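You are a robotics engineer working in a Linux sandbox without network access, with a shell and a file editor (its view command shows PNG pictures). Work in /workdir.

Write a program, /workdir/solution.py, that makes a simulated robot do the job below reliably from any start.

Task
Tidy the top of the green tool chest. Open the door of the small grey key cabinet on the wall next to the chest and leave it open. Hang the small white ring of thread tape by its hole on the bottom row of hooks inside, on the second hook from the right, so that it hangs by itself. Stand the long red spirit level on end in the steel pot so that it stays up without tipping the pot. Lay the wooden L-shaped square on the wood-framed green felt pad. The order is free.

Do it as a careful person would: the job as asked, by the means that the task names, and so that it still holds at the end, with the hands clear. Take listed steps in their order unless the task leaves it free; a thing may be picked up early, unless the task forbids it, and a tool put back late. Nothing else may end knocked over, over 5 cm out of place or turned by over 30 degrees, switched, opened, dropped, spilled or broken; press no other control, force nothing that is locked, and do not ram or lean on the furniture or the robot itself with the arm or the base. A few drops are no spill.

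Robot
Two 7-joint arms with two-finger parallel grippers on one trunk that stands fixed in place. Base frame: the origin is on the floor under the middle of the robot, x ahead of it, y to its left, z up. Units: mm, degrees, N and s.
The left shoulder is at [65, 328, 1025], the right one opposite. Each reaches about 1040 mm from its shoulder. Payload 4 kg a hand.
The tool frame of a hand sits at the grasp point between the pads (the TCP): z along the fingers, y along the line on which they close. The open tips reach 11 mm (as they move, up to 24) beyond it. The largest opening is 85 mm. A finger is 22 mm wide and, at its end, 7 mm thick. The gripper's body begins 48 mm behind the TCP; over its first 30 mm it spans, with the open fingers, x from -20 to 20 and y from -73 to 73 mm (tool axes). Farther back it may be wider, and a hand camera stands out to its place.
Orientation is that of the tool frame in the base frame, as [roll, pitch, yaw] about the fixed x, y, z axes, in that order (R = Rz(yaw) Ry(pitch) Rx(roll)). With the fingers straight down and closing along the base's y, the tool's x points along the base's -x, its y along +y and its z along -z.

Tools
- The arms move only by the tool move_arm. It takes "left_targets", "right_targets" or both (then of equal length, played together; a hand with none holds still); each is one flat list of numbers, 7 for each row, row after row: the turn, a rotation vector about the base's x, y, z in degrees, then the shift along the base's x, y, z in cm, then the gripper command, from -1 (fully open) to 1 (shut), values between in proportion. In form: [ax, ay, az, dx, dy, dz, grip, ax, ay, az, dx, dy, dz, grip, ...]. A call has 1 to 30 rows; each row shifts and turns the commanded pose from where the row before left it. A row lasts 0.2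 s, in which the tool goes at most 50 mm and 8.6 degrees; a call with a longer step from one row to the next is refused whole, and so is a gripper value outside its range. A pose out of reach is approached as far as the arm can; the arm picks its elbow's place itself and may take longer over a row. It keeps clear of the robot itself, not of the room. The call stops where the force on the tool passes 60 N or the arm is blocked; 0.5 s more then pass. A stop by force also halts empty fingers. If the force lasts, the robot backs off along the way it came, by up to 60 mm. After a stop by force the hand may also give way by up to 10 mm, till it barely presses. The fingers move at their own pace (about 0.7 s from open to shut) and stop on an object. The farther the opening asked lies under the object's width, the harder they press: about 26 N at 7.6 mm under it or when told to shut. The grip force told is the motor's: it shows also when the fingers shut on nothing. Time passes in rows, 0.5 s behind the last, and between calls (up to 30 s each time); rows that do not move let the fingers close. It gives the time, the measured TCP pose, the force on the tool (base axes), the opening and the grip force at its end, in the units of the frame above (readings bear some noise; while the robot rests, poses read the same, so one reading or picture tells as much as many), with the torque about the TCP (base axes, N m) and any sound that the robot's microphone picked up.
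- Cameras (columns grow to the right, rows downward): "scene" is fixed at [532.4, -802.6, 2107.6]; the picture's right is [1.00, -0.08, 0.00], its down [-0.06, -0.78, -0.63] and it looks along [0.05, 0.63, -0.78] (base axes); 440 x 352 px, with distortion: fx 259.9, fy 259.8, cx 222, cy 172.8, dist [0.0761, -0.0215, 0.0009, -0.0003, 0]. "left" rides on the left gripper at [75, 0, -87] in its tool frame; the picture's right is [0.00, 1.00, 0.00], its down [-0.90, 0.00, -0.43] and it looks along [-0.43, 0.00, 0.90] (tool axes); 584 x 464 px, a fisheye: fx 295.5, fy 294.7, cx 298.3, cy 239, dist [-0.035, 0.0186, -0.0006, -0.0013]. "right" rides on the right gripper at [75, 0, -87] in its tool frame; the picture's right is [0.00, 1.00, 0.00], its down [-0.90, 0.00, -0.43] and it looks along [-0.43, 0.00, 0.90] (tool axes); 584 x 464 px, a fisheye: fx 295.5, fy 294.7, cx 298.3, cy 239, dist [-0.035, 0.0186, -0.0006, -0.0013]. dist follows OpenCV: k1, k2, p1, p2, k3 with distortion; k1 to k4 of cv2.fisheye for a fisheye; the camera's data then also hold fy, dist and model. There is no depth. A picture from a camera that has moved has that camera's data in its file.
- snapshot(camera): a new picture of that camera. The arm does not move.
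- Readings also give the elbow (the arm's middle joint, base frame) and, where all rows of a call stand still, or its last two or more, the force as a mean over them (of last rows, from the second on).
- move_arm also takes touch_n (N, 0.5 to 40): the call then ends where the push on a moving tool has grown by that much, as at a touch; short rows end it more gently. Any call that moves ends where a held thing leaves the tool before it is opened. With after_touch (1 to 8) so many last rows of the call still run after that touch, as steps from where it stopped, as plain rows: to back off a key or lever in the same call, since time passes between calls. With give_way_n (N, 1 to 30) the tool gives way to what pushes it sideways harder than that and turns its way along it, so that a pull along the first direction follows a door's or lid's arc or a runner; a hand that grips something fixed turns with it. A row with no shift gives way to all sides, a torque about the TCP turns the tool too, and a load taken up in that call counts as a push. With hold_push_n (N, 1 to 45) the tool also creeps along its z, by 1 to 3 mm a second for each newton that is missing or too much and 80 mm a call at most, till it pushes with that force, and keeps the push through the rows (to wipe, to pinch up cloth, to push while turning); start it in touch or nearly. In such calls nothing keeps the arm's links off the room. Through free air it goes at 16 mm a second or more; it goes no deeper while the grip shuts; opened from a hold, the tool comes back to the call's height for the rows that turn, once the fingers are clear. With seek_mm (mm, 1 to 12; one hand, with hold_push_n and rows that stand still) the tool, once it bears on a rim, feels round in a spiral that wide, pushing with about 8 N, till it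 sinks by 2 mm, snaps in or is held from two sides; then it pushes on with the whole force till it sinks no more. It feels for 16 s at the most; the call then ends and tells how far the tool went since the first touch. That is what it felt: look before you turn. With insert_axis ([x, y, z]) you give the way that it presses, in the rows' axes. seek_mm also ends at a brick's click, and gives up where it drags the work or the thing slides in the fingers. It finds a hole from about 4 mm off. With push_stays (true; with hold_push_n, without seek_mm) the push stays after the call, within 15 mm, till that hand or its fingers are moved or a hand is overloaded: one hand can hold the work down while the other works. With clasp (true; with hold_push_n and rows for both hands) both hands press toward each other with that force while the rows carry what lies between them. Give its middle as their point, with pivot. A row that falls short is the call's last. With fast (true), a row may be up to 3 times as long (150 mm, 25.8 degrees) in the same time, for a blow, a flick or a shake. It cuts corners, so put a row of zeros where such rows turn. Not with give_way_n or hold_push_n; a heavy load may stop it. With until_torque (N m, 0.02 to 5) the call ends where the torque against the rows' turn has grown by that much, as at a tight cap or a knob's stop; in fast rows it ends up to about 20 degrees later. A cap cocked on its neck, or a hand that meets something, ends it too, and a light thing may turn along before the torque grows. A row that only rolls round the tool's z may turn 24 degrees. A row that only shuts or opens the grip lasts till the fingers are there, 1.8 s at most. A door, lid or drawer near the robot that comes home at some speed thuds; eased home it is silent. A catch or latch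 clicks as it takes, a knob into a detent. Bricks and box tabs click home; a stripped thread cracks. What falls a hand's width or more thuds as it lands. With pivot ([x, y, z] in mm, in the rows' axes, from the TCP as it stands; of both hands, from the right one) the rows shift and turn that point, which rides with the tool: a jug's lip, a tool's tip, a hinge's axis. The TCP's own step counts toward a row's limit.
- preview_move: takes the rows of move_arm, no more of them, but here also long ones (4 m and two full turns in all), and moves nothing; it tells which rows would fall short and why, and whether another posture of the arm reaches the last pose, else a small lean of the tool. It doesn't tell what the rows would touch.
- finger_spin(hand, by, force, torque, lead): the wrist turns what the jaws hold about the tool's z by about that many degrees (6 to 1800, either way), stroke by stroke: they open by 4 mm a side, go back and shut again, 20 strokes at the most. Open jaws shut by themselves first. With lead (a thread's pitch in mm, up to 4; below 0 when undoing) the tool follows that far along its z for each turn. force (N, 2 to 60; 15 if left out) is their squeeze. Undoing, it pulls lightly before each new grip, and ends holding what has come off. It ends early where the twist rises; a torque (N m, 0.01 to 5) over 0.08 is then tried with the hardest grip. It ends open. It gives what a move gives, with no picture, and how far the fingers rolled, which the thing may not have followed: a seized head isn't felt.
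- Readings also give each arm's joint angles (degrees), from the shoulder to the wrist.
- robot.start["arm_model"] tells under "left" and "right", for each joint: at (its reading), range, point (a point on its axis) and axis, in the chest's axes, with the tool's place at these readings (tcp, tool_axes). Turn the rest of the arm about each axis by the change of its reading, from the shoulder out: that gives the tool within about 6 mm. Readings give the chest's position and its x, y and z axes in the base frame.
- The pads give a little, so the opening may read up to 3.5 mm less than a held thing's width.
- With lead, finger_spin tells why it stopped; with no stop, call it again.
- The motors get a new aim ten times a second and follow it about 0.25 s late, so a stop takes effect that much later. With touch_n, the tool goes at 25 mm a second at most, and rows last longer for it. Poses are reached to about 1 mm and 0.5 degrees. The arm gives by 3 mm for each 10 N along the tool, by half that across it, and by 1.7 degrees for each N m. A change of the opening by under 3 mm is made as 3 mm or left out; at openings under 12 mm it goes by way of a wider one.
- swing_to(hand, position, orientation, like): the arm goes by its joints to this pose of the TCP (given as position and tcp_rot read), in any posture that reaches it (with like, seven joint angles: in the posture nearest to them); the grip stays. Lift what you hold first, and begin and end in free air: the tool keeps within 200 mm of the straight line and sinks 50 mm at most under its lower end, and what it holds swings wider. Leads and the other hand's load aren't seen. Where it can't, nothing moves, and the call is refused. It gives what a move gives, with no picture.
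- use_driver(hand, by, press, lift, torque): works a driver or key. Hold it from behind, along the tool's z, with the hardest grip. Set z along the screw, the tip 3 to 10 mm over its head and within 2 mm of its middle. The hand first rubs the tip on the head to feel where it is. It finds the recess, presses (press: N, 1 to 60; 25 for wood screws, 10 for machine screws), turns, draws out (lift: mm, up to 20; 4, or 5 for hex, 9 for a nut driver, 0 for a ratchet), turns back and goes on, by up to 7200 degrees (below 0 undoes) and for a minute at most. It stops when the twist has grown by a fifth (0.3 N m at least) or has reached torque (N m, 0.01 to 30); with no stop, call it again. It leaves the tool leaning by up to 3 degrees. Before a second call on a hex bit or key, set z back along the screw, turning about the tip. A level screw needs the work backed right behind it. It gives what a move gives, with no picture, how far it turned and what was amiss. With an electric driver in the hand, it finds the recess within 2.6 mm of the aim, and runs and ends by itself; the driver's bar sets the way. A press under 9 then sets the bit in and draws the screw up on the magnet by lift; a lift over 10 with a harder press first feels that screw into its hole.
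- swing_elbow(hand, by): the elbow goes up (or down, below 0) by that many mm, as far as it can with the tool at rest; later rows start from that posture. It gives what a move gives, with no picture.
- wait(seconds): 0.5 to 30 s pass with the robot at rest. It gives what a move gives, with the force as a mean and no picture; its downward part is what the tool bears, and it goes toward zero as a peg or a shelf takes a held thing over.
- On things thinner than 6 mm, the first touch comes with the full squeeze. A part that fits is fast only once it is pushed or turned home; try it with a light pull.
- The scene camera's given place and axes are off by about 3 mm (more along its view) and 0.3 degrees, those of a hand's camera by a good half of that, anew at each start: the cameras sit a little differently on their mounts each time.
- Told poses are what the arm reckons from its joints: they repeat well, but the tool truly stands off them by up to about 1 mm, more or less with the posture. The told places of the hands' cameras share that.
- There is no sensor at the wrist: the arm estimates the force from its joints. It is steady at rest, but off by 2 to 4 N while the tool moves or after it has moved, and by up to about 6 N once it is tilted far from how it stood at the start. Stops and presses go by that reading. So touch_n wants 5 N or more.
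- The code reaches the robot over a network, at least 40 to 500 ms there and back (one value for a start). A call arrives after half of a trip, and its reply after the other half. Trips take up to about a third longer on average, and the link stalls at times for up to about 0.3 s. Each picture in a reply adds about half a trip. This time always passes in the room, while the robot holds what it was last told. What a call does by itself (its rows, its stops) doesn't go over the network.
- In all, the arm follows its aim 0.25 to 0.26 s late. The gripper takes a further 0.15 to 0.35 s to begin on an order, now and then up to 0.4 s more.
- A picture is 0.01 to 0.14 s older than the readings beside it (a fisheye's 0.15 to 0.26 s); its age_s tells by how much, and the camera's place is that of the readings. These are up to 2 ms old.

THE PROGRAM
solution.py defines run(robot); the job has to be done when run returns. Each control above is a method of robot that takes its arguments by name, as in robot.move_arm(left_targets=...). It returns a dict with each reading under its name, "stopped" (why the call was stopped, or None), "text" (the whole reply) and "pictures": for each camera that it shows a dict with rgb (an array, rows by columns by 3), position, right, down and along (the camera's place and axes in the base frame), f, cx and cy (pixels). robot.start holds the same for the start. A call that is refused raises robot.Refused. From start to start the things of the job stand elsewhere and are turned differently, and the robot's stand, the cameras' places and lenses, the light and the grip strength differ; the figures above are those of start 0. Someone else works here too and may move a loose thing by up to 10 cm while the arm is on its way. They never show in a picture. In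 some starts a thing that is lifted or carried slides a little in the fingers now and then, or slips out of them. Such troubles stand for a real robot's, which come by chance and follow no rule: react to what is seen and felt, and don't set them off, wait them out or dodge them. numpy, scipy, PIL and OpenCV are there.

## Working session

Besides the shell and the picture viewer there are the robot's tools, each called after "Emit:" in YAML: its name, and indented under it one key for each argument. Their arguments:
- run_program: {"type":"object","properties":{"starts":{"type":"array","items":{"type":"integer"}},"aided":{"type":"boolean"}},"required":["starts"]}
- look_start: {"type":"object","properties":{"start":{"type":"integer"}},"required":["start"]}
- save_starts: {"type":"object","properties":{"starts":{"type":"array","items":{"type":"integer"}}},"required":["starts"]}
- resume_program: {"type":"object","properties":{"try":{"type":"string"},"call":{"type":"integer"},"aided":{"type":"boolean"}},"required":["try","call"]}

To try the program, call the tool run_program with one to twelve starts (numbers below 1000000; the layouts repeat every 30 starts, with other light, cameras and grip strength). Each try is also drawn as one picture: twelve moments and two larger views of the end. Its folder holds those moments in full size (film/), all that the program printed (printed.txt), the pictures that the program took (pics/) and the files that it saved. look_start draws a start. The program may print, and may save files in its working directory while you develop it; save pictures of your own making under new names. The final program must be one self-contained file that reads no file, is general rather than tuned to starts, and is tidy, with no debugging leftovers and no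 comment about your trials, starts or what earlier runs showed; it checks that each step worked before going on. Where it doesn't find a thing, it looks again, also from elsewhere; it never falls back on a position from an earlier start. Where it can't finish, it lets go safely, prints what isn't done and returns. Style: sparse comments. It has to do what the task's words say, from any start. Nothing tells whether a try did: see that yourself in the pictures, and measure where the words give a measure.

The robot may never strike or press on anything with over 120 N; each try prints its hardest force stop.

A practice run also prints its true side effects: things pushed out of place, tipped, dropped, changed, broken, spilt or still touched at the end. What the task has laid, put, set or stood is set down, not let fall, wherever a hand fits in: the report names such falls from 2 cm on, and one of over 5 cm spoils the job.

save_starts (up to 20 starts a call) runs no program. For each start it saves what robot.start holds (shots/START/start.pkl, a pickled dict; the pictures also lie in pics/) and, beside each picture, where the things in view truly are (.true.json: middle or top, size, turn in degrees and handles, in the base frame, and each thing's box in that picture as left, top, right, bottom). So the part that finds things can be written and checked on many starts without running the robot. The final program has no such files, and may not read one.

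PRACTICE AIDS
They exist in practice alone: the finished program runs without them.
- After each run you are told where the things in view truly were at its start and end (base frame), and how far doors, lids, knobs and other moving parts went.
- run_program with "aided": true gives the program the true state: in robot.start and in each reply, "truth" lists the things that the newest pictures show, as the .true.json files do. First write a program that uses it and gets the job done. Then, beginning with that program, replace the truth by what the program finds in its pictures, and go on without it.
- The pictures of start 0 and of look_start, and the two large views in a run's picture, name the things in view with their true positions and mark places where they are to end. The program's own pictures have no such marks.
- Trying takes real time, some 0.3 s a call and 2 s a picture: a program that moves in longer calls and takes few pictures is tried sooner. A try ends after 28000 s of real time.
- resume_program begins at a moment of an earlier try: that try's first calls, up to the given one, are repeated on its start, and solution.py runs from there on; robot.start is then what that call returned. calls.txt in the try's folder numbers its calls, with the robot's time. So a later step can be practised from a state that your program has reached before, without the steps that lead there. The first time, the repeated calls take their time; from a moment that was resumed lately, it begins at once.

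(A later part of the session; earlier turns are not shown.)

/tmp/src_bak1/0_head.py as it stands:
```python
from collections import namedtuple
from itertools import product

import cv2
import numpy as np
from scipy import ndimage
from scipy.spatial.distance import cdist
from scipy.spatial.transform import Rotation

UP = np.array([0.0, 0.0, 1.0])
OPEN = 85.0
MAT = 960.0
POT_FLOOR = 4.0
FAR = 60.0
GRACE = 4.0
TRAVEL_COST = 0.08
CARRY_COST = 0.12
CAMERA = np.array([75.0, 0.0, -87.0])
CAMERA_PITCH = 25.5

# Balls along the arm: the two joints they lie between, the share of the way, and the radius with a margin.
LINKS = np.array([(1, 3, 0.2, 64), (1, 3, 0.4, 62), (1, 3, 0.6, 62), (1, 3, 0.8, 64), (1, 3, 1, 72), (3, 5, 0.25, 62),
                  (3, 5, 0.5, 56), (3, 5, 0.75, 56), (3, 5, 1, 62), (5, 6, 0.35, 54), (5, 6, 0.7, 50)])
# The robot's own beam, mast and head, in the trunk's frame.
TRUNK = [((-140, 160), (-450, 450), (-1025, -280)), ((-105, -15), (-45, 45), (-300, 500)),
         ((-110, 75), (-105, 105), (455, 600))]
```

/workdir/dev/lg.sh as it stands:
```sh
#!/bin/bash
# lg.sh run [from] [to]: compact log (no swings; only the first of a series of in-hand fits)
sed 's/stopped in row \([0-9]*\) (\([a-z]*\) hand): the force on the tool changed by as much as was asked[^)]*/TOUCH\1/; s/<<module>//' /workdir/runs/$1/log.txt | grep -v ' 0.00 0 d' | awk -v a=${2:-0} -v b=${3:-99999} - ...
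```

```bash
cd /workdir && dev/lg.sh 024_start22 349.2 400 | grep -v "found no way\|PLAN" | cut -c1-210 | tail -20; ls runs/024_start22 runs/024_start22/film; cat src/0_head.py src/d_shapes.py
```

```text
[386.3 c152] mv r let_go 18 [ 0. 0. -438.9] p [ 680.6 -113.7 1249.9] F [ 1.3 -0.6 -2.8] o 51.9 TOUCH7); the commanded pose now lies on the row's line, as far along a
[387.9 c153] mv r grip<release 3 [0. 0. 0.] p [ 680.4 -113.7 1250.9] F [-1.2 2. 1.8] o 84.2 
[390.0 c154] mv r release<let_go 7 [-60.4 -51.1 9.6] p [ 623. -161.5 1262.6] F [10.8 5.8 4.8] o 84.2 
[390.0 c154] PRINT Not done: stand the level in the pot
[390.0 c154] cpu 820.018103712
runs/024_start22:
calls.txt
film
film.png
log.txt
pics
printed.txt
solution.py
views.pkl

runs/024_start22/film:
00_0s.png
01_31s.png
02_49s.png
03_68s.png
04_118s.png
05_141s.png
06_162s.png
07_190s.png
08_225s.png
09_269s.png
10_323s.png
11_390s.png
from collections import namedtuple
from contextlib import contextmanager
from functools import partial
from itertools import product

import cv2
import numpy as np
from scipy import ndimage
from scipy.spatial.distance import cdist
from scipy.spatial.transform import Rotation

UP = np.array([0.0, 0.0, 1.0])
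OPEN = 85.0
MAT = 960.0
PAD_HEIGHT = 18.0
POT_FLOOR = 4.0
POT_DEPTH = 126.0
FAR = 60.0
GRACE = 4.0
TRAVEL_COST = 0.08
CARRY_COST = 0.12
BUMP_COST = 60.0
REGRASP_COST = 400.0
CAMERA = np.array([75.0, 0.0, -87.0])
CAMERA_PITCH = 25.5

# Balls along the arm: the two joints they lie between, the share of the way, and the radius with a margin.
LINKS = np.array([(1, 3, 0.2, 64), (1, 3, 0.4, 62), (1, 3, 0.6, 62), (1, 3, 0.8, 64), (1, 3, 1, 72), (3, 5, 0.25, 62),
                  (3, 5, 0.5, 56), (3, 5, 0.75, 56), (3, 5, 1, 62), (5, 6, 0.35, 54), (5, 6, 0.7, 50)])
# The robot's own beam, mast and head, in the trunk's frame.
TRUNK = [((-140, 160), (-450, 450), (-1025, -280)), ((-105, -15), (-45, 45), (-300, 500)),
         ((-110, 75), (-105, 105), (455, 600))]


# How an edge looks: a step down to the outside, a step either way, a bright line, a line of either shade.
STEP, SEAM, RIDGE, WIRE = range(4)


def circle(radius, count, centre=(0, 0)):
    a = np.linspace(0, 2 * np.pi, count, endpoint=False)
    return np.column_stack([np.cos(a), np.sin(a)]) * radius + centre


def rectangle(x, y):
    return np.array([(x[0], y[0]), (x[1], y[0]), (x[1], y[1]), (x[0], y[1])], float)


def edge(p, q, face, other_face, out, kind, spacing):
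    """Samples of a straight edge: place, direction, the normals of its two faces, its outward side, its kind."""
    p, q = np.array(p, float), np.array(q, float)
    n = max(1, round(np.linalg.norm(q - p) / spacing))
    return [np.array([p + (q - p) * (k + 0.5) / n, unit(q - p), face, other_face, out, (kind, 0, 0)]) for k in range(n)]


def sides(outline):
    outline = np.array(outline, float)
    ahead = np.roll(outline, -1, 0)
    normals = np.cross(np.pad(unit(ahead - outline), ((0, 0), (0, 1))), UP)
    return zip(outline, ahead, normals, np.roll(normals, 1, 0))


def prism(outline, low, high, spacing=6, kind=STEP):
    rows = []
    for p, q, side, before in sides(outline):
        rows += edge((*p, high), (*q, high), UP, side, side + UP, kind, spacing)
        rows += edge((*p, low), (*q, low), -UP, side, side - UP, kind, spacing)
        rows += edge((*p, low), (*p, high), before, side, before + side, kind, spacing)
    return rows


def mark(outline, z, up=1, spacing=6, kind=STEP):
    """The outline of a darker patch on a face."""
    return [row for p, q, side, _ in sides(outline)
            for row in edge((*p, z), (*q, z), up * UP, 0 * UP, -side, kind, spacing)]


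class Shape:
    """The edges of a body as they show in one colour channel, and the boxes that fill it."""

    def __init__(self, edges, boxes, channel="light", contrast=12):
        self.edges, self.boxes, self.channel, self.contrast = np.array(edges), boxes, channel, contrast

    def solids(self, T):
        return [Solid(T, *box) for box in self.boxes]

    def showing(self, T, view, solids):
        """Places, directions, outward sides and kinds of the edges that stand out in the view."""
        points, vectors = apply(T, self.edges[:, 0]), self.edges[:, 1:5] @ T[:3, :3].T
        facing = (vectors[:, 1:3] * unit(view.eye - points)[:, None]).sum(2) > 0.02
        keep = facing[:, 0] != facing[:, 1]
        keep[keep] = view.sees(points[keep], solids)
        for solid in self.solids(T):
            keep[keep] = ~solid.blocks(view.eye, points[keep], -0.8)
        return points[keep], vectors[keep, 0], vectors[keep, 3], self.edges[keep, 5, 0].astype(int)


def rail_edges(z):
    """A rail at this height with its row of wire hooks."""
    front = np.array([-1.0, 0, 0])
    rows = [row for side in (1, -1)
            for row in edge((68.5, -20, z + 10 * side), (68.5, -278, z + 10 * side), front, 0 * front, side * UP, SEAM, 8)]
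    for y in HOOKS:
        wire = [(x, y, z + dz) for x, dz in HOOK_WIRE]
        for p, q in zip(wire, wire[1:]):
            rows += edge(p, q, front, 0 * front, (0, 1, 0), WIRE, 1.5)
    return rows


def finger_edges(side):
    """The light strip along an open finger, and the far edges of its pad."""
    x, y = np.eye(3)[:2] * [[1], [side]]
    inner, outer, pad = side * 43.9, side * 49.05, side * 42.5
    lines = [((11, inner, -25), (11, inner, 10), -y, STEP, 1.5), ((11, outer, -25), (11, outer, 3), y, STEP, 1.5),
             ((11, inner + side, -26.5), (11, outer - side, -26.5), -UP, STEP, 0.6),
             ((8, pad, 11), (-8, pad, 11), UP, SEAM, 1.5), ((-10.9, pad, 8), (-10.9, pad, -23), -x, SEAM, 1.5)]
    return [row for p, q, out, kind, spacing in lines for row in edge(p, q, x, 0 * x, out, kind, spacing)]


FINGERS = Shape(finger_edges(1) + finger_edges(-1), [], contrast=6)
TAPE = Shape(prism(circle(25.9, 40), -8, 8, 4) + mark(circle(12.25, 36), 8) + mark(circle(12.25, 36), -8, -1),
             [((0, 0), (0, 0), (-8, 8), 27)])
SQUARE = Shape(prism([(-59.7, -59.7), (59.7, -59.7), (59.7, -30.3), (-30.3, -30.3), (-30.3, 59.7), (-59.7, 59.7)],
                     -8.8, 8.8, 4), [((-60, 60), (-60, -30), (-9, 9)), ((-60, -30), (-60, 60), (-9, 9))], "warm")
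PAD = Shape(prism(rectangle((-90, 90), (-65, 65)), -9, 9, 8) + mark(rectangle((-81.5, 81.5), (-56.5, 56.5)), 9, 1, 8),
            [((-90, 90), (-65, 65), (-9, 7))])
POT = Shape(mark(circle(33.85, 60), 65, kind=RIDGE), [((0, 0), (0, 0), (-65, 65), 35)], contrast=6)
# The level's x runs along it, its y toward the notch of its middle vial, its z through its thickness.
LEVEL = Shape(prism([(-216.1, -25.7), (216.1, -25.7), (216.1, 25.7), (23.5, 25.7), (23.5, 1), (-23.5, 1), (-23.5, 25.7),
                     (-216.1, 25.7)], -10.9, 10.9, 5),
              [((-225, -25), (-26, 26), (-11, 11)), ((25, 225), (-26, 26), (-11, 11)), ((-25, 25), (-26, 2), (-11, 11))],
              "red", 10)
# The chest's origin is the middle of its mat; its y points out of its drawer side.
CHEST = Shape([row for row in prism(rectangle((-341, 341), (-229, 229)), -150, 10, 15) if row[0, 2] > -150]
              + prism(rectangle((-334, 334), (-222, 222))[::-1], 0, 10, 15),
              [((-341, 341), (-229, 229), (-900, 0)), ((-341, 341), (-229, -222), (0, 10)), ((-341, 341), (222, 229), (0, 10)),
               ((-341, -334), (-229, 229), (0, 10)), ((334, 341), (-229, 229), (0, 10))], "green", 8)
# The key cabinet's origin is the middle of its hinge; its x points into the wall, its y to the left.
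RAILS = (-83, 27, 138)
HOOKS = -44.4 - 52.3 * np.arange(5)
HOOK_WIRE = [(64, -2), (64, -11), (61.5, -17), (56, -19.5), (49.5, -18), (43.5, -12)]
TARGET_HOOK = 3
KNOB = np.array([-25, -252.5, -36])
KNOB_BOX = ((-34, 0), (-272, -233), (-55, -17))
LOCK_BOX = ((-14, 0), (-265, -240), (68, 96))
LEAF_BOX = ((0, 16), (-296.5, -1), (-176, 179.3))
CASE_BOX = ((19, 80), (-299, 1), (-178, 181))
CASE_WALLS = [((19, 80), (-12, 1), (-180, 180)), ((19, 80), (-299, -286), (-180, 180)),
              ((19, 80), (-299, 1), (-180, -167)), ((19, 80), (-299, 1), (167, 180))]
LEAF = Shape(prism(rectangle(*LEAF_BOX[:2]), *LEAF_BOX[2], 8, SEAM), [LEAF_BOX], contrast=5)
SHUT_CABINET = Shape([row for box in (LEAF_BOX, CASE_BOX) for row in prism(rectangle(*box[:2]), *box[2], 8) if row[0, 0] < 79],
                     [LEAF_BOX, CASE_BOX], "slate", 5)
HOOK_RAILS = Shape([row for z in RAILS for row in rail_edges(z)], CASE_WALLS, contrast=5)
# What stands round the chest, in its frame: three walls, the floor with its bins, lockers, the first aid cabinet.
SURROUNDINGS = [((471, 900), (-700, 2500), (-960, 2000)), ((-3000, 900), (-700, -241), (-960, 2000)),
                ((-3000, 900), (1340, 1800), (-960, 2000)), ((-3000, 900), (-700, 2500), (-1400, -320)),
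                ((-2500, -497), (-300, 250), (-960, 850)), ((327, 471), (697, 1064), (278, 762)),
                ((286, 340), (718, 775), (420, 630))]
CHEST_HANDLES = [((-341, 341), (0, 262), (-900, -15)), ((-402, 0), (-200, 200), (-200, -15))]
CABINET_FROM_CHEST = (391, 559, 520)
```

```bash
cd /workdir && cat src/e_sight.py src/b_view.py; cat dev/log.py
```

```text
class Fit(namedtuple("Fit", "pose share count")):
    """A pose, the share of the edge samples in view that were found at it, and their number."""

    @property
    def merit(self):
        return self.share * self.count


def find_edges(shape, T, view, solids, span):
    """For each edge sample in view: its place, its normal in the picture, and how far off along that it shows."""
    points, along, out, kinds = shape.showing(T, view, solids)
    if not len(points):
        return points, np.zeros((0, 2)), np.zeros(0), np.zeros(0, bool)
    uv = view.project(points)
    along = unit(view.project(points + 0.2 * along) - uv + 1e-9)
    normals = along[:, ::-1] * [1, -1]
    normals *= np.where(((view.project(points + 0.2 * out) - uv) * normals).sum(1) < 0, -1, 1)[:, None]
    scale = view.focal[0] / np.linalg.norm(points - view.eye, axis=1)
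    reach = np.maximum(span * scale, 2.5)
    offsets = np.arange(-np.ceil(reach.max()), np.ceil(reach.max()) + 0.1, 0.5)
    lines = uv[:, None] + offsets[:, None] * normals[:, None]

    def profile(shift):
        at = lines + (np.reshape(shift, (-1, 1)) * normals)[:, None]
        return sum(sample(view.channels[shape.channel], at + s * along[:, None]) for s in (-1.2, 1.2)) / 2

    wide = np.where(kinds < RIDGE, 1.3, np.maximum(2.2, 2.5 * scale))
    inner, outer = profile(-wide), profile(wide)
    step, ridge = inner - outer, profile(0) - (inner + outer) / 2
    response = np.choose(kinds[:, None], [step, np.abs(step), ridge - np.abs(step) / 3, np.abs(ridge)])
    peaks = (response == ndimage.maximum_filter1d(response, 3)) & (np.abs(offsets) < reach[:, None])
    best = np.argmax(peaks * response * np.exp(-(offsets / reach[:, None]) ** 2), 1).clip(1, len(offsets) - 2)
    a, b, c = (response[np.arange(len(best)), best + k] for k in (-1, 0, 1))
    found = offsets[best] + np.clip(0.25 * (c - a) / np.maximum(2 * b - a - c, 1e-6), -0.5, 0.5)
    return points, normals, found, (b > shape.contrast) & (b >= np.maximum(a, c))


def fit(shape, T, views, freedom, solids=(), axes=np.eye(3), spans=(12, 8, 5, 3, 2)):
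    """Lays the shape's edges on those in the pictures.

    `freedom` tells how far it may plausibly shift along and turn about the axes.
    """
    first, freedom, change = T, np.array(freedom, float), np.zeros(6)
    share = count = 0
    for span in spans:
        slopes, errors, clear, slack = [], [], [], []
        for view in views:
            points, normals, found, strong = find_edges(shape, T, view, solids, span)
            moves = [np.broadcast_to(a, points.shape) for a in axes.T]
            moves += [np.cross(a, points - T[:3, 3]) * np.pi / 180 for a in axes.T]
            shifts = view.project(points + 0.1 * np.array(moves)) - view.project(points)
            slopes.append(10 * (shifts * normals).sum(2).T * freedom)
            errors.append(found)
            clear.append(strong)
            slack.append(0.6 + 0.3 * span * view.focal[0] / np.linalg.norm(points - view.eye, axis=1))
        slopes, errors, clear, slack = (np.concatenate(v) for v in (slopes, errors, clear, slack))
        if clear.sum() < 8:
            return Fit(first, 0.0, 0)
        step = np.zeros(6)
        for widen in (4, 2, 1, 1):
            weights = clear / (1 + ((errors - slopes @ step) / (widen * slack)) ** 2) ** 2 / 4
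            step = np.linalg.solve(slopes.T * weights @ slopes + np.eye(6), slopes.T * weights @ errors - change)
        change += step
        shift, rotation = (change * freedom).reshape(2, 3) @ axes.T
        T = pose(Rotation.from_rotvec(rotation, degrees=True).as_matrix() @ first[:3, :3], first[:3, 3] + shift)
        count = int((clear & (np.abs(errors - slopes @ step) < 1.3 * slack)).sum())
        share = count / len(errors)
    return Fit(T, share, count)


def grid_points(frame, x, y, z, cell):
    gx, gy = np.meshgrid(np.arange(*x, cell), np.arange(*y, cell))
    return apply(frame, np.stack([gx, gy, np.full(gx.shape, z)], -1))


def plan_view(views, points, solids, likeness):
    """How much each point of a plane looks like something, with colours told relative to the darker ground."""
    total, count = np.zeros(points.shape[:2]), np.zeros(points.shape[:2])
    for view in views:
        seen = view.sees(points, solids)
        if seen.sum() > 50:
            uv = view.project(points)
            rgb = np.array([sample(view.rgb[..., k], uv) for k in range(3)])
            total += seen * likeness(*rgb / (np.percentile(rgb[1, seen], 35) + 1))
            count += seen
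    return total / np.maximum(count, 1)


def best_matches(image, stamp, yaws, cell, keep):
    """The best (x, y, yaw) for a stamp of weighted points, in mm from the image's corner."""
    size = int(np.linalg.norm(stamp[:, :2], axis=1).max() / cell) + 3
    scores = []
    for yaw in yaws:
        kernel = np.zeros((2 * size + 1, 2 * size + 1), np.float32)
        u, v = np.round(stamp[:, :2] @ turn(UP, yaw)[:2, :2].T / cell + size).astype(int).T
        np.add.at(kernel, (v, u), stamp[:, 2])
        scores.append(cv2.filter2D(image.astype(np.float32), -1, cv2.GaussianBlur(kernel, None, 0.7),
                                   borderType=cv2.BORDER_CONSTANT))
    best, which = np.max(scores, 0), np.argmax(scores, 0)
    v, u = np.nonzero(best == ndimage.maximum_filter(best, 9))
    order = np.argsort(-best[v, u])[:keep]
    return [(u[k] * cell, v[k] * cell, yaws[which[v[k], u[k]]]) for k in order]


def top_stamp(shape, R, reach):
    """A stamp for the edges of the face that is uppermost when the shape is turned by R, and that face's height."""
    points, _, a, b, out = np.moveaxis(shape.edges[:, :5] @ R.T, 1, 0)
    height = points[:, 2].max()
    top = (points[:, 2] > height - 0.1) & (np.maximum(a[:, 2], b[:, 2]) > 0.9)
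    points, out, line = points[top, :2], reach * unit(out[top, :2]), shape.edges[top, 5, 0] >= RIDGE
    stamp = np.vstack([np.column_stack([points - out, np.where(line, -0.5, 1)]), np.column_stack([points, line]),
                       np.column_stack([points + out, np.where(line, -0.5, -1)])])
    return stamp / [1, 1, top.sum()], height


def bright(r, g, b):
    return ramp(g, 1.5, 3.2)


def white(r, g, b):
    return bright(r, g, b) * ramp((r - b) / (r + b + 0.1), 0.11, 0.06)


def wood(r, g, b):
    return bright(r, g, b) * ramp((r - b) / (r + b + 0.3), 0.03, 0.07) * (1 - red(r, g, b))


def red(r, g, b):
    return ramp((r - g) / (r + g + 0.3), 0.17, 0.3)


def steel_line(r, g, b):
    return ramp(ndimage.white_tophat(b, 4) / (b + 0.3), 0.08, 0.25)


def green_or_lit(r, g, b):
    return ramp((g - r) / (r + g + 0.25), 0.03, 0.15) + 0.2 * ramp(g, 0.45, 1.0)


def hand_solids(tcp, width):
    """The parts of a gripper that its own camera sees."""
    tip, half = finger_reach(width), width / 2
    boxes = [((-12, 12), (half - 0.5, half + 9), (tip - 40, tip + 1)),
             ((-15, 15), (half - 2, half + 30), (tip - 62, tip - 35))]
    for ends, x, r in ((((half + 6, tip - 46), (14, -80)), 20, 10), (((half + 26, tip - 50), (62, -72 - half / 2)), 13, 8)):
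        boxes += [((-x, x), (y - r, y + r), (z - r, z + r)) for y, z in np.linspace(*ends, 6)]
    return [Solid(tcp, x, sorted(side * np.array(y)), z) for x, y, z in boxes for side in (1, -1)] \
        + [Solid(tcp, (-36, 36), (-45, 45), (-140, -72)), Solid(tcp, (-20, 20), (-22, 22), (-80, -54))]


def ball_solids(balls):
    return [Solid(pose(p=ball[:3]), (0, 0), (0, 0), (-0.8 * ball[3], 0.8 * ball[3]), 0.85 * ball[3]) for ball in balls]


def find_chest(views):
    """The pose of the chest's top, by its green rim round a dark mat, and whether it is beyond doubt."""
    corner = pose(p=(-300, -1500, MAT))
    image = plan_view(views, grid_points(corner, (0, 1900), (0, 3000), 6, 10), (), green_or_lit)
    rim = np.array([row[0] for row in mark(rectangle((-338, 338), (-226, 226)), 1, 1, 10)])
    inside = grid_points(np.eye(4), (-310, 311), (-200, 201), -1, 20).reshape(-1, 3)
    stamp = np.vstack([rim / [1, 1, len(rim)], inside / [1, 1, len(inside) / 2]])
    found = []
    for x, y, yaw in best_matches(image, stamp, np.arange(0, 180, 3), 10, 6):
        T = corner @ flat_pose(x, y, 0, yaw)
        if T[:2, 1] @ T[:2, 3] > 0:
            T = T @ flat_pose(0, 0, 0, 180)
        fits = [fit(CHEST, T, [view], (30, 30, 0, 0, 0, 5), spans=(25, 15, 10, 6, 4)) for view in views]
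        found.append((sum(f.merit for f in fits), max(fits, key=lambda f: f.merit).pose))
    merit, best = max(found, key=lambda f: f[0])
    rival = max([m for m, T in found if not close(T, best, 60, 10)], default=0)
    return best, merit > max(110, 1.5 * rival)


def find_on_chest(thing, chest, views, solids, pad):
    """The best fit of a thing that lies anywhere on the chest's mat or on the pad, given as solids."""
    best = Fit(None, 0.0, 0)
    for R, floor in product(thing.rests, (0, PAD_HEIGHT)[:1 + len(pad)]):
        stamp, height = top_stamp(thing.shape, R, 4)
        points = grid_points(chest, (-380, 380), (-270, 270), floor + 2 * height, 2.5)
        image = plan_view(views, points, solids, thing.likeness)
        for x, y, yaw in best_matches(image, stamp, thing.yaws, 2.5, 5):
            foot = apply(chest, (x - 380, y - 270, 5))
            if any(solid.distance(foot) < 0 for solid in pad) == (floor > 0):
                T = chest @ flat_pose(x - 380, y - 270, floor + height, yaw) @ pose(R)
                found = fit(thing.shape, T, views, (20, 20, 0, 0, 0, 10 * (len(thing.yaws) > 1)), solids)
                edges = apply(found.pose, thing.shape.edges[:, 0])
                if found.merit > best.merit and all(solid.distance(edges).min() > -5 for solid in solids):
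                    best = found
    return best


def find_clutter(chest, views, solids):
    """Low boxes round whatever else lies on the mat."""
    points = grid_points(chest, (-320, 320), (-208, 208), 15, 4)
    image = plan_view(views, points, solids, bright)
    for solid in solids:
        image[solid.distance(points) < 16] = 0
    mask = cv2.morphologyEx((image > 0.5).astype(np.uint8), cv2.MORPH_OPEN, np.ones((3, 3), np.uint8))
    boxes = []
    for contour in cv2.findContours(mask, cv2.RETR_EXTERNAL, cv2.CHAIN_APPROX_SIMPLE)[0]:
        (x, y), (w, h), yaw = cv2.minAreaRect(contour)
        if cv2.contourArea(contour) > 25:
            boxes.append(Solid(chest @ flat_pose(4 * x - 320, 4 * y - 208, 0, yaw),
                               (-2 * w - 4, 2 * w + 4), (-2 * h - 4, 2 * h + 4), (0, 32)))
    return boxes


def ramp(values, low, high):
    return np.clip((values - low) / (high - low), 0, 1)


class View:
    """A picture with its camera, and the parts of the robot that stood in its way."""

    def __init__(self, picture, blockers=()):
        self.blockers = list(blockers)
        axes = Rotation.from_matrix(np.column_stack([picture["right"], picture["down"], picture["along"]]))
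        self.pose = pose(axes.as_matrix(), picture["position"])
        self.eye = self.pose[:3, 3]
        self.focal = np.array([picture["f"], picture.get("fy", picture["f"])])
        self.centre = np.array([picture["cx"], picture["cy"]])
        self.dist = np.array(picture.get("dist", np.zeros(5)), float)
        self.fisheye = picture.get("model") == "fisheye"
        rgb = cv2.GaussianBlur(np.asarray(picture["rgb"], np.float32), None, 0.7)
        lit = rgb[rgb.min(2) > 20]
        self.rgb = rgb / np.median(lit / lit.mean(1, keepdims=True), 0)
        r, g, b = np.moveaxis(self.rgb, 2, 0)
        self.channels = {"light": (g + b) / 2, "red": r - g, "green": 2 * (g - r), "warm": r - b + (g + b) / 4,
                         "slate": 3 * cv2.GaussianBlur(g + b - 2 * r, None, 0.8) - g / 2}

    def project(self, points):
        x, y, z = np.moveaxis((np.asarray(points, float) - self.eye) @ self.pose[:3, :3], -1, 0)
        d = self.dist
        if self.fisheye:
            r = np.hypot(x, y) + 1e-9
            t = np.arctan2(r, z)
            t2 = t * t
            s = t * (1 + t2 * (d[0] + t2 * (d[1] + t2 * (d[2] + t2 * d[3])))) / r
            return np.stack([x * s, y * s], -1) * self.focal + self.centre
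        x, y = x / np.maximum(z, 1), y / np.maximum(z, 1)
        r2 = x * x + y * y
        s = 1 + r2 * (d[0] + r2 * (d[1] + r2 * d[4]))
        u = x * s + 2 * d[2] * x * y + d[3] * (r2 + 2 * x * x)
        v = y * s + d[2] * (r2 + 2 * y * y) + 2 * d[3] * x * y
        return np.stack([u, v], -1) * self.focal + self.centre

    def sees(self, points, solids=()):
        uv = self.project(points)
        seen = unit(points - self.eye) @ self.pose[:3, 2] > (0.54 if self.fisheye else 0.62)
        seen &= (uv > 3).all(-1) & (uv < np.array(self.rgb.shape[1::-1]) - 4).all(-1)
        for solid in self.blockers + list(solids):
            seen[seen] = ~solid.blocks(self.eye, points[seen], 1.5)
        return seen


def sample(image, uv):
    return ndimage.map_coordinates(image, [uv[..., 1], uv[..., 0]], order=1, mode="nearest")


# ---- dev logging (not part of the final program) ----
import sys as _sys, time as _time, pickle as _pickle
np.set_printoptions(precision=1, suppress=True, linewidth=200)
_T = [0.0, 0, 0]; _J = []; _last = {}
def _log(*a):
    with open("log.txt", "a") as f:
        print(f"[{_T[0]:5.1f} c{_T[1]}]", *a, file=f)
def _who(d=2):
    f = _sys._getframe(d); out = []
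    while f and len(out) < 3:
        n = f.f_code.co_name
        if n not in ("w", "<genexpr>", "attempt", "run", "rows", "follow", "move", "swing", "drive", "look", "travel", "<lambda>"): out.append(n)
        f = f.f_back
    return "<".join(out[:2])
class _Robot:
    def __init__(s, r): s._r = r; s.start = r.start; s.Refused = r.Refused; s.job = None
    def truth(s, things, cam):
        names = {'thread tape':'tape','spirit level':'level','stick pot':'pot','clamping square':'square','felted display panel':'pad'}
        for t in things:
            if t["name"] in names:
                n = names[t["name"]]; th = getattr(_J[0], n); c = np.array(t["centre"])
                held = [a for a in _J[0].arms if a.load is th]
                if held: _log("    TRUE held", n, "in tool", apply(inv(held[0].tcp), c), c, t["yaw"], t["tilt"])
                elif np.linalg.norm(c - _last.get(n, c * 0)) > 1.5: _log("    TRUE", n, c, t.get("yaw"), t.get("tilt"))
                _last[n] = c
        with open("views.pkl", "ab") as f:
            _pickle.dump(dict(call=_T[1], cam=cam, truth=things, arms={a.name: dict(tcp=a.tcp, q=a.q, opening=a.opening, lens=a.lens_error, load=a.load and a.load.name, grip=a.load and a.load.grip, nominal=a.load and a.load.grasp.grip) for a in _J[0].arms}), f)
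    def __getattr__(s, name):
        fn = getattr(s._r, name)
        def w(**k):
            try: rep = fn(**k)
            except s._r.Refused as e:
                _log("REFUSED", name, str(e)[:200], np.array(k.get("like", []))); raise
            _T[1] += 1; _T[0] = rep.get("t", _T[0])
            if name == "move_arm":
                h = "left" if "left_targets" in k else "right"; rows = np.reshape(k[h + "_targets"], (-1, 7))
                _log("  mv", h[0], _who(), len(rows), rows[:, 3:6].sum(0) * 10, "p", np.array(rep[h + "_position"]), "F", np.array(rep[h + "_wrist_force"]), "o", rep[h + "_opening"], rep["stopped"] or "")
            elif name == "swing_to":
                h = k["hand"]; d = np.abs(np.array(rep[h + "_joint angles"]) - k["like"]).max()
                _log("  sw", h[0], np.round(k["like"]).astype(int), np.round(rep[h + "_joint angles"]).astype(int) if d > 12 else "", f"off {d:.0f} elbow {np.linalg.norm(_K(h).chain(k['like'])[0][0, 3] - _K(h).chain(rep[h + '_joint angles'])[0][0, 3]):.0f}", "o", rep[h + "_opening"], rep["stopped"] or "")
            elif name == "snapshot":
                _log("  PIC", _T[1], k["camera"], _who())
                if "truth" in rep: s.truth(rep["truth"], k["camera"])
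            return rep
        return w
def _wrap(cls, name, after):
    fn = getattr(cls, name)
    def w(self, *a, **k):
        r = fn(self, *a, **k); after(self, r, *a, **k); return r
    setattr(cls, name, w)
def _pose(T): return "None" if T is None else f"{T[:3,3]} {roll_pitch_yaw(T[:3,:3])}"
_fit = fit; _names = {id(v): k for k, v in list(globals().items()) if isinstance(v, Shape)}
def fit(shape, T, *a, **k):
    r = _fit(shape, T, *a, **k); who = _who()
    if not who.startswith("find_") and r.count and _sys._getframe(1).f_code.co_name not in ("<listcomp>", "fits") and not (who.startswith("sighting") and r.share > .8 and close(T, r.pose, 3, 2)):
        d, rv = gap(T, r.pose); _log("    fit", _names.get(id(shape)), who, f"{r.share:.2f} {r.count}", "d", d, rv)
    return r
_travel = Mover.travel
def travel(self, plan):
    g = getattr(plan.stroke, "grasp", None)
    _log("PLAN", _who(), plan.stroke.arm.name, f"{plan.cost:.0f}", _pose(plan.stroke.first), "" if g is None else f"tilt {np.degrees(np.arccos(-plan.stroke.first[2,2])):.0f} lean {g.lean}")
    return _travel(self, plan)
Mover.travel = travel
_wrap(Scene, "search", lambda s, r, t, v: _log("  search", t.name, r and _pose(t.pose)))
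_wrap(Scene, "set_cabinet", lambda s, r, T: _log("  cabinet", _pose(T)))
_wrap(Scene, "measure_door", lambda s, r, v: _log("  door", r))
_wrap(Handler, "measure_grip", lambda s, r, a, *x, **k: _log("  grip", a.load.name, _pose(a.load.grip)))
_K = lambda h: _J[0].arms[h == 'right'].kin
_wrap(Scene, '__init__', lambda s, r, *a: _J.append(s))
_print = print
def print(*a, **k):
    _print(*a, **k)
    if "file" not in k: _log("PRINT", *a)
_run = run
def run(robot):
    _run(_Robot(robot))
    _log("cpu", _time.process_time())
```

```bash
cd /workdir && cat dev/mock.py | head -150; cat dev/ed.py; cat src/a_kin.py | sed -n 1,157p | grep -n "def \|class "
```

```text
"""Kinematic mock: perfect perception, real planning. usage: mock.py starts... [-v] [-m seed (move things)]"""
exec(open('/workdir/dev/common.py').read())
VERB='-v' in sys.argv
class Refused(Exception): pass
if __name__=='__main__': fit=lambda shape,T,*a,**k: Fit(T,1.,99)
class Robot:
    Refused=Refused
    def __init__(s,n):
        s.start=start(n); s.job=None; s.calls=0; s.t=0; s.open={'left':85.,'right':85.}; s.least={}
        s.q={a:np.array(s.start[a+'_joint angles']) for a in ('left','right')}
    def reply(s,stopped=None):
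        s.calls+=1; r={'stopped':stopped}
        for a in s.job.arms:
            T=a.kin.forward(s.q[a.name]); r[a.name+'_joint angles']=s.q[a.name]; r[a.name+'_position']=T[:3,3]
            r[a.name+'_tcp_rot']=roll_pitch_yaw(T[:3,:3]); r[a.name+'_opening']=s.open[a.name]
        return r
    def wait(s,seconds): s.t+=seconds; return s.reply()
    def swing_to(s,hand,position,orientation,like):
        s.t+=1+.045*np.abs(s.q[hand]-like).max(); s.q[hand]=np.array(like); return s.reply()
    def move_arm(s,left_targets=None,right_targets=None,touch_n=None,**kw):
        a=s.job.arms[left_targets is None]; rows=np.reshape(left_targets or right_targets,(-1,7)); T=a.kin.forward(s.q[a.name])
        w=(1-rows[0,6])/2*85; stop=None
        s.open[a.name]=w if w>0 else s.job.expect
        for r in rows:
            T=pose(Rotation.from_rotvec(r[:3],degrees=True).as_matrix()@T[:3,:3],T[:3,3]+10*r[3:6]); s.t+=.2
            s.q[a.name]=a.kin.track(s.q[a.name],T)[0][0]
            if touch_n==5 and T[2,3]<s.job.floor: stop='touch'; break
        return s.reply(stop)
class Mock(Job):
    def __init__(s,r,n):
        r.job=s; s.n=n; super().__init__(r); s.expect=33; s.log=[]
    def picture(s,arm): s.robot.t+=.8; return True
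    def survey(s):
        s.set_chest(true_room(s.n)@pose(p=(-391,-559,960))); P=true_poses(s.n)
        s.solids['clutter']=[Solid(s.chest,(-345,345),(-235,235),(0,140))]
        g=s.chest_views()
        assert next(g,None), 'no chest view'
        if '-m' in sys.argv:
            rng=np.random.default_rng(int(sys.argv[sys.argv.index('-m')+1])*100+s.n); th={t.name:t for t in s.things}
            ham=[Solid(s.chest,(-290,28),(-198,-82),(0,32))]
            for k in rng.permutation(list(P)):
                for _ in range(30):
                    a=rng.uniform(0,360); T=shifted(P[k],turn(UP,a)[:,0]*rng.uniform(40,100)); T[:3,:3]=turn(UP,rng.uniform(-25,25))@T[:3,:3]
                    pts=apply(T,th[k].shape.edges[:,0]); pts[:,2]=968; L=apply(inv(s.chest),pts)
                    if abs(L[:,0]).max()<330 and abs(L[:,1]).max()<218 and min(so.distance(pts).min() for so in ham+[x for j in P if j!=k for x in th[j].shape.solids(P[j])])>12: P[k]=T; break
        for t in s.things: s.put(t,P[t.name])
        s.solids['clutter']=[Solid(s.chest,(-290,28),(-198,-82),(0,32))]
    def find_cabinet(s): assert next(s.cabinet_views(),None); s.door=0; s.set_cabinet(s.cabinet)
    def measure_door(s,v): return s.door
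    def measure_hooks(s,v): return True
    def measure_grip(s,*a): pass
    def confirm(s,*a,**k): return True
    def seat_level(s,arm,R,pot): s.floor=(s.stand_stroke(arm,s.level.grip,22,R,pot,0).legs[0][0])[2,3]; s.log.append('tw'+''.join(str(int(s.stand_stroke(arm,s.level.grip,22,turn(UP,t)@R,pot,-96).possible())) for t in (12,-12))); super().seat_level(arm,R,pot)
    def locate(s,t): t.sure=True
    def check_tape(s,v): pass
    check_level=check_tape
    def check_square(s,v): s.square.placed=True; s.log.append('hy%.0f'%np.abs(apply(inv(s.pad.pose)@s.square.pose,SQUARE.edges[:,0]))[:,1].max())
    def lower(s,arm,at): s.floor=at[2,3]; super().lower(arm,at)
    def seize(s,thing,p,*a):
        g=p.stroke.grasp; s.expect=g.width; z=(thing.pose@inv(g.grip))[:3,:3]
        s.log.append(f'{thing.name}[t{np.degrees(np.arcsin(z[2,0])):.0f} l{g.lean}]' if thing is not s.pot else f'POT{np.linalg.norm(p.stroke.goal-thing.pose[:3,3]):.0f}'); return super().seize(thing,p,*a)
    def travel(s,plan):
        who=sys._getframe(1).f_code.co_name; t=s.robot.t
        a=super().travel(plan); s.log.append(f'{who[:4]}:{a.name[0]}{plan.cost:.0f}' + (f'({s.robot.t-t:.0f}s)' if VERB else '')); return a
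    def park(s,arm,*a):
        q=arm.q; super().park(arm,*a)
        if (q!=arm.q).any(): s.log.append('P'+arm.name[0])
    def drive(s,arm,goals):
        try: super().drive(arm,goals)
        except Trouble:
            sp=s.present_space(arm); sp.other=s.other(arm).balls()
            print('NOWAY',arm.name,arm.q,sp(arm.q),why(s,arm,arm.q),'->',goals[0],sp(goals),why(s,arm,goals[0])); raise
    def attempt(s,step,tries): return super().attempt(step,2)
    def set_aside(s,arm): s.log.append('ASIDE'); super().set_aside(arm)
def why(job,arm,q=None,T=None,width=None,load=None,top=3):
    out=[]; width=width or arm.opening
    if q is not None:
        J,_,R,p=arm.kin.chain(q); parts={'link':link_balls(J)}
    else: R,p=T[None,:3,:3],T[None,:3,3]; parts={}
    parts['body']=carried(gripper_balls(width),R,p); parts['fing']=carried(finger_balls(width),R,p)
    if arm.load: parts['load']=carried(arm.load.balls_at(arm.load.grip),R,p)
    ob=job.other(arm).balls()
    for n,(c,r) in parts.items():
        for k,g in job.solids.items():
            for i,so in enumerate(g):
                d=so.distance(c[0])-r; out.append((round(d.min(),1),f'{n}{d.argmin()}',f'{k}{i}'))
        d=cdist(c[0],ob[:,:3])-r[:,None]-ob[:,3]; i,k=np.unravel_index(d.argmin(),d.shape); out.append((round(d.min(),1),f'{n}{i}',f'other{k}'))
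    return [(float(a),b,c) for a,b,c in sorted(out)[:top]]
if __name__=='__main__':
    args=sys.argv[1:]
    if '-m' in args: del args[args.index('-m'):args.index('-m')+2]
    for n in [int(a) for a in args if a[0]!='-']:
        t=time.time(); r=Robot(n); j=Mock(r,n); print(n,end=' '); j.run(); print('    ',' '.join(j.log),f'| calls {r.calls} sim {r.t:.0f} cpu {time.time()-t:.0f}',flush=True)
def sub(p,a,b):
    p='/workdir/'+(p if '/' in p else 'src/'+p.replace('.py','')+'.py'); s=open(p).read(); assert a in s,(p,a); open(p,'w').write(s.replace(a,b))
def between(p,a,b,new):
    p='/workdir/'+(p if '/' in p else 'src/'+p.replace('.py','')+'.py'); s=open(p).read(); i=s.index(a); j=s.index(b,i) if b else len(s); open(p,'w').write(s[:i]+new+s[j:])
3:def unit(v):
8:def turn(axis, degrees):
12:def pose(R=np.eye(3), p=(0, 0, 0)):
18:def flat_pose(x, y, z, yaw):
22:def inv(T):
26:def apply(T, points):
30:def shifted(T, by):
34:def tool_axes(z, x):
40:def roll_pitch_yaw(R):
46:def gap(A, B):
51:def close(A, B, mm, degrees=180):
56:def between(A, B, mm, degrees):
63:def spin(axis, angles):
69:def zyz(R, sign):
76:class Kinematics:
79:    def __init__(self, model, chest):
97:    def chain(self, q):
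110:    def forward(self, q):
114:    def margin(self, q):
117:    def reaches(self, T):
120:    def track(self, q, T, rounds=4):
134:    def postures(self, T, count=36):
```

```bash
cd /workdir && dev/lg.sh 024_start7 185 262 | cut -c1-190; echo; dev/lg.sh 024_start7 345 385 | cut -c1-190
```

```text
[188.1 c74] mv l seize<take 4 [ 21.2 8.3 -72. ] p [555.6 374.7 987.1] F [ 0.3 -1.4 2.9] o 62.4 
[189.2 c76] PIC 76 left picture<seize
[191.1 c77] mv l grip<seize 3 [0. 0. 0.] p [555.6 374.7 987.4] F [ 0.3 -1.2 3.3] o 29.9 
[193.5 c78] mv l take<lay_square 9 [-21. -7.7 72. ] p [ 534.5 367.1 1059.6] F [ 0.3 -1. 0.1] o 29.9 
[194.7 c80] PIC 80 left picture<take
[194.7 c80] TRUE held square in tool [ -1.9 -45.3 25. ] [ 566. 331. 1040.] -68.0 4
[194.7 c80] grip square [ -2.3 -45. 26.4] [147.7 0. -90. ]
[194.7 c80] PLAN carry<lay_square left 32 [ 786.4 616.2 1123.4] [-180. 32.3 -140.1] 
[205.1 c85] PIC 85 left picture<lay_square
[205.1 c85] TRUE held square in tool [ -0.9 -44.9 25.2] [ 826. 590. 1103.] -50.0 3
[205.1 c85] grip square [ -1.2 -45. 27.9] [147.7 0. -90. ]
[205.1 c85] fit PAD sighting<update 0.99 99 d [-0. 3. 0.] [0. 0. 0.1]
[208.7 c86] mv l lay_square 4 [ 25.6 25.2 -89. ] p [ 812. 641.6 1034.6] F [1.1 0.5 0.2] o 29.9 
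[209.7 c88] PIC 88 left picture<lay_square
[209.7 c88] TRUE held square in tool [ -1.8 -44.4 25.3] [ 852. 617. 1014.] -50.0 3
[209.7 c88] grip square [ -2.9 -45. 25.9] [151.5 0. -90. ]
[209.7 c88] PRINT lay_square: the left arm has no room for its next move
[209.7 c88] PLAN set_aside<carry left 107 [ 539.3 368.8 1067.7] [-180. 28.5 -158.8] 
[218.1 c91] mv l set_aside<carry 3 [ 18.7 6.2 -53.2] p [ 557.8 375.2 1014.1] F [ 0.8 -0.5 0.6] o 29.9 
[219.3 c92] mv l lower<set_aside 1 [ -0.2 0.7 -15. ] p [557.8 376.4 999.9] F [ 1.1 -0.4 1.7] o 29.9 
[220.8 c93] mv l lower<set_aside 20 [ -0.2 -0.5 -19.8] p [558. 375.4 999.3] F [ 1.7 -0.3 1.7] o 29.9 TOUCH5
[222.4 c94] mv l lower<set_aside 20 [ -0.4 0.5 -19.2] p [558.2 375.4 999.2] F [ 1.7 -1.5 2.1] o 29.9 TOUCH5
[223.9 c95] mv l lower<set_aside 20 [ -0.6 0.5 -19.1] p [557.8 375.5 998.7] F [0.6 0. 1.7] o 29.9 TOUCH5
[225.7 c96] mv l grip<release 3 [0. 0. 0.] p [557.8 375.4 998.7] F [ 0.7 -0.3 1.8] o 62.1 
[227.4 c97] mv l release<set_aside 6 [-18.5 -6.6 69. ] p [ 538.9 368.5 1068.1] F [ 0.9 0.6 -0.6] o 62.1 
[227.4 c97] PRINT lay_square: the square has to be taken another way
[227.4 c97] PLAN chest_views<locate left 20 [ 494.4 397.4 1346.4] [180. -32.2 0. ] 
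[237.7 c102] PIC 102 left picture<chest_views
[237.7 c102] TRUE square [588. 339. 969.] -69.0 0
[237.7 c102] PLAN seize<take left 20 [ 559.8 374.6 1059.4] [-180. -35. 21.3] tilt 35 lean 0
[245.0 c105] PIC 105 left picture<seize
[246.0 c106] mv l seize<take 1 [ 2.2 1.2 -0.5] p [ 562.3 376.2 1059.1] F [-0.9 0.5 0.6] o 62.1 
[249.6 c107] mv l seize<take 3 [ 20.7 7.5 -71.3] p [582.8 382.6 987.7] F [ 0.8 -0.2 0.8] o 62.1 
[250.6 c109] PIC 109 left picture<seize
[250.6 c109] fit SQUARE sighting<update 1.00 50 d [-3.7 -1.7 0. ] [-0. -0. -0.1]
[252.6 c110] mv l grip<seize 3 [0. 0. 0.] p [582.6 382.7 987.9] F [ 0.7 -0.3 0.9] o 29.9 
[254.0 c111] mv l take<lay_square 8 [-20.6 -7.2 71.5] p [ 574.7 380.3 1029.5] F [ 1.2 -0.1 1.1] o 0.0 stopped in row 5 (left hand): the held thing left the tool; the
[254.0 c111] PRINT lay_square: the square slipped out of the fingers
[254.0 c111] PLAN chest_views<locate left 16 [ 494.4 397.4 1346.4] [180. -32.2 0. ] 
[260.2 c115] PIC 115 left picture<chest_views
[260.2 c115] TRUE square [592. 339. 969.] -68.0 0
[260.2 c115] search square [594.1 337.4 968.8] [ -0. -0. -68.]

[351.6 c162] PLAN watch_pot<stand_level right 72 [ 513.8 325.4 1151.1] [ 90.7 -60.3 133.7] 
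[370.8 c169] PIC 169 right picture<aim_level
[370.8 c169] TRUE held level in tool [-1.3 0.5 0.8] [ 635. 466. 1354.] -92.0 90
[370.8 c169] grip level [0.2 0. 1.7] [-90. 0.9 0. ]
[370.8 c169] fit POT sighting<update 0.92 55 d [1.5 4.2 0. ] [0. 0. 0.]
[370.8 c169] fit PAD sighting<update 0.94 61 d [3.4 5.6 0. ] [0. 0. 0.6]
[370.8 c169] fit POT aim_level<stand_level 1.00 60 d [-5. -4.3 3.8] [0. 0. 0.]
[370.8 c169] PRINT stand_level: the left arm has no room for its next move
[370.8 c169] PLAN carry<stand_level left 42 [ 633.9 470.9 1354.8] [180. -89.1 -10. ] 
[384.3 c173] PLAN watch_pot<stand_level right 27 [ 552.5 326.6 1187.2] [180. -74.4 60. ] 
```

```bash
cd /workdir && cat dev/common.py | head -70; sed -n 76,157p src/a_kin.py
```

```text
import sys,pickle,json,os,glob,time
for _f in sorted(glob.glob('/workdir/src/*.py')): exec(compile(open(_f).read(),_f,'exec'))
np.set_printoptions(precision=1,suppress=True,linewidth=170)
def start(s): return pickle.load(open(f'/workdir/shots/{s%30}/start.pkl','rb'))
def truth(s):
    T={}
    for c in ['scene','left','right']:
        for t in json.load(open(f'/workdir/shots/{s%30}/pics/000_{c}.true.json'))['things']: T.setdefault(t['name'],t)
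    return T
def true_room(s):
    k=truth(s)['key cabinet door']; p=np.array(k['pivot']); d=np.array(k['centre'])-p
    yaw=round((np.degrees(np.arctan2(d[1],d[0]))+87)/45)*45
    R=turn(UP,yaw); r=R.T@p; r=np.array([np.round((r[0]-40)/50)*50+40,np.round((r[1]+21)/50)*50-21,0])
    return pose(R,R@r)
NAMES={'tape':'thread tape','level':'spirit level','pot':'stick pot','square':'clamping square','pad':'felted display panel'}
def true_poses(s):
    T=truth(s); out={}
    for k,n in NAMES.items():
        if n in T: out[k]=flat_pose(*T[n]['centre'],T[n]['yaw'])
    if 'tape' not in out: out['tape']=true_room(s)@pose(p=(-180,-439,968))
    out['level']=out['level']@pose(turn([1,0,0],90))
    return out
def pic(f):
    f=f if f.startswith('/') else '/workdir/runs/'+f
    f=f.replace('.png','')
    d=json.load(open(f+'.json')); d['rgb']=cv2.imread(f+'.png')[:,:,::-1].copy(); return d
CAM=pose(np.column_stack([[0,1,0],unit([-.9026,0,-.4305]),unit([-.4305,0,.9026])]),[75,0,-87])
_cal={}
def hview(f,width=85):
    p=pic(f); v=View(p); v.raw=p['rgb']; v.tcp=v.pose@inv(CAM)
    if v.fisheye:
        f0=f if f.startswith('/') else '/workdir/runs/'+f
        f0=os.path.dirname(f0)+'/000_'+('left' if 'left' in os.path.basename(f0) else 'right')
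        if f0 not in _cal and os.path.exists(f0+'.png'):
            u=View(pic(f0)); t=u.pose@inv(CAM)
            _cal[f0]=apply(inv(t),fit(FINGERS,t,[u],(5,5,5,0,0,0),axes=t[:3,:3],spans=(5,4,3,2,1,1))[0][:3,3])
        v.pose[:3,3]-=v.tcp[:3,:3]@_cal.get(f0,np.zeros(3))
        v.blockers=hand_solids(v.tcp,width)
    return v
def save(name,im): cv2.imwrite(f'/workdir/pics/{name}.png',np.clip(im,0,255).astype(np.uint8)[...,::-1] if im.ndim==3 else np.clip(im,0,255).astype(np.uint8))
def rgb_at(v,P):
    uv=v.project(P); return np.stack([sample(v.rgb[...,k],uv) for k in range(3)],-1)
def ortho(v,F,o,du,dv,nu,nv):
    return rgb_at(v,apply(F,np.array(o,float)+np.arange(nu)[None,:,None]*np.array(du,float)+np.arange(nv)[:,None,None]*np.array(dv,float)))
def grid(ims,cols):
    ims=list(ims)
    while len(ims)%cols: ims.append(np.zeros_like(ims[0]))
    return np.vstack([np.hstack(ims[i:i+cols]) for i in range(0,len(ims),cols)])
def overlay(v,items,k=1.5,gain=1.0,solids=(),crop=None):
    im=cv2.resize(np.clip(v.rgb*gain,0,255).astype(np.uint8),None,fx=k,fy=k,interpolation=cv2.INTER_CUBIC)
    for shape,T in items:
        P,n,f,ok=find_edges(shape,T,v,solids,2)
        if not len(P): continue
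        for uv,o,d in zip(v.project(P),ok,f):
            cv2.circle(im,tuple(np.round((uv+.5)*k-.5).astype(int)),1,(0,255,0) if o and abs(d)<1.3 else (0,160,255) if o else (255,0,255),-1)
    if crop is not None:
        c=(v.project(crop[0])*k).astype(int); w,h=crop[1:]
        im=np.pad(im,((2000,2000),(2000,2000),(0,0)))[c[1]-h//2+2000:c[1]+h//2+2000,c[0]-w//2+2000:c[0]+w//2+2000]
    return im
def views(run):
    """aided run: list of (View, record) with the blockers of the hand itself"""
    recs=[]
    with open(f'/workdir/runs/{run}/views.pkl','rb') as f:
        while True:
            try: recs.append(pickle.load(f))
            except EOFError: break
    files=sorted(glob.glob(f'/workdir/runs/{run}/pics/*.png'),key=lambda f:int(os.path.basename(f).split('_')[0]))[3:]
    assert len(files)==len(recs),(len(files),len(recs))
    out=[]
    for fn,r in zip(files,recs):
class Kinematics:
    """One arm as a chain of screw axes, taken back to its upright zero posture."""

    def __init__(self, model, chest):
        T = np.eye(4)
        points, axes = [], []
        for p, a, q in zip(apply(chest, model["point"]), unit(model["axis"]) @ chest[:3, :3].T, model["at"]):
            points.append(apply(T, p))
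            axes.append(T[:3, :3] @ a)
            R = turn(a, -q)
            T = T @ pose(R, p - R @ p)
        self.points, self.axes = np.array(points), np.array(axes)
        tool = Rotation.from_matrix(np.array(model["tool_axes"]).T).as_matrix()
        self.tool = T @ chest @ pose(tool, model["tcp"])
        self.low, self.high = np.array(model["range"]).T
        self.signs = np.sign(self.axes.sum(1))
        self.shoulder = np.r_[self.points[0, :2], self.points[1, 2]]
        self.upper = self.points[3, 2] - self.points[1, 2]
        self.fore = self.points[5, 2] - self.points[3, 2]
        self.hand = self.tool[2, 3] - self.points[5, 2]

    def chain(self, q):
        """Joint points, joint axes, tool axes and TCP for a batch of postures."""
        q = np.atleast_2d(q)
        R = np.tile(np.eye(3), (len(q), 1, 1))
        p = np.tile(self.points[0], (len(q), 1))
        P, A = [], []
        for i, link in enumerate(np.diff(np.vstack([self.points, self.tool[:3, 3]]), axis=0)):
            P.append(p)
            A.append(R @ self.axes[i])
            R = R @ spin(self.axes[i], q[:, i])
            p = p + R @ link
        return np.stack(P, 1), np.stack(A, 1), R @ self.tool[:3, :3], p

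    def forward(self, q):
        _, _, R, p = self.chain(q)
        return pose(R[0], p[0])

    def margin(self, q):
        return np.minimum(q - self.low, self.high - q).min(-1)

    def reaches(self, T):
        return np.linalg.norm(T[:3, 3] - self.hand * T[:3, 2] - self.shoulder) < self.upper + self.fore - 3

    def track(self, q, T, rounds=4):
        """The postures next to q that reach T (one pose or one each), and how far they miss it."""
        q = np.array(np.atleast_2d(q), float)
        for k in range(rounds + 1):
            P, A, R, p = self.chain(q)
            D = T[..., :3, :3] @ R.transpose(0, 2, 1)
            r = np.column_stack([D[:, 2, 1] - D[:, 1, 2], D[:, 0, 2] - D[:, 2, 0], D[:, 1, 0] - D[:, 0, 1]]) / 2
            e = np.hstack([(T[..., :3, 3] - p) / 300, r])
            if k < rounds:
                J = np.concatenate([np.cross(A, p[:, None] - P) / 300, A], 2)
                step = J @ np.linalg.solve(J.transpose(0, 2, 1) @ J + 2e-4 * np.eye(6), e[:, :, None])
                q += np.clip(np.degrees(step[:, :, 0]), -15, 15)
        return q, np.linalg.norm(e, axis=1) * 300

    def postures(self, T, count=36):
        """Postures that reach T, all round the elbow's circle and on every branch."""
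        wrist = T[:3, 3] - self.hand * T[:3, 2] - self.shoulder
        d = np.linalg.norm(wrist)
        bend = (d * d - self.upper ** 2 - self.fore ** 2) / (2 * self.upper * self.fore)
        if abs(bend) >= 1:
            return np.zeros((0, 7))
        w = wrist / d
        u = unit(UP - w[2] * w)
        swivel = np.linspace(-np.pi, np.pi, count, endpoint=False)[:, None]
        out = np.cos(swivel) * u + np.sin(swivel) * np.cross(w, u)
        c = (self.upper ** 2 + d * d - self.fore ** 2) / (2 * self.upper * d)
        s = np.sqrt(1 - c * c)
        z, x = c * w + s * out, s * w - c * out
        upper = np.stack([x, np.cross(z, x), z], 2)
        elbow = np.degrees(np.arccos(bend))
        rest = (upper @ turn([0, 1, 0], elbow)).transpose(0, 2, 1) @ T[:3, :3] @ self.tool[:3, :3].T
        q = np.vstack([np.column_stack([zyz(upper, a), np.full(count, elbow), zyz(rest, b)])
                       for a in (1, -1) for b in (1, -1)]) * self.signs
        q = q[self.margin(q) > 0]
        if len(q):
            q, miss = self.track(q, T)
            q = q[(miss < 0.5) & (self.margin(q) > 0)]
        return q
```

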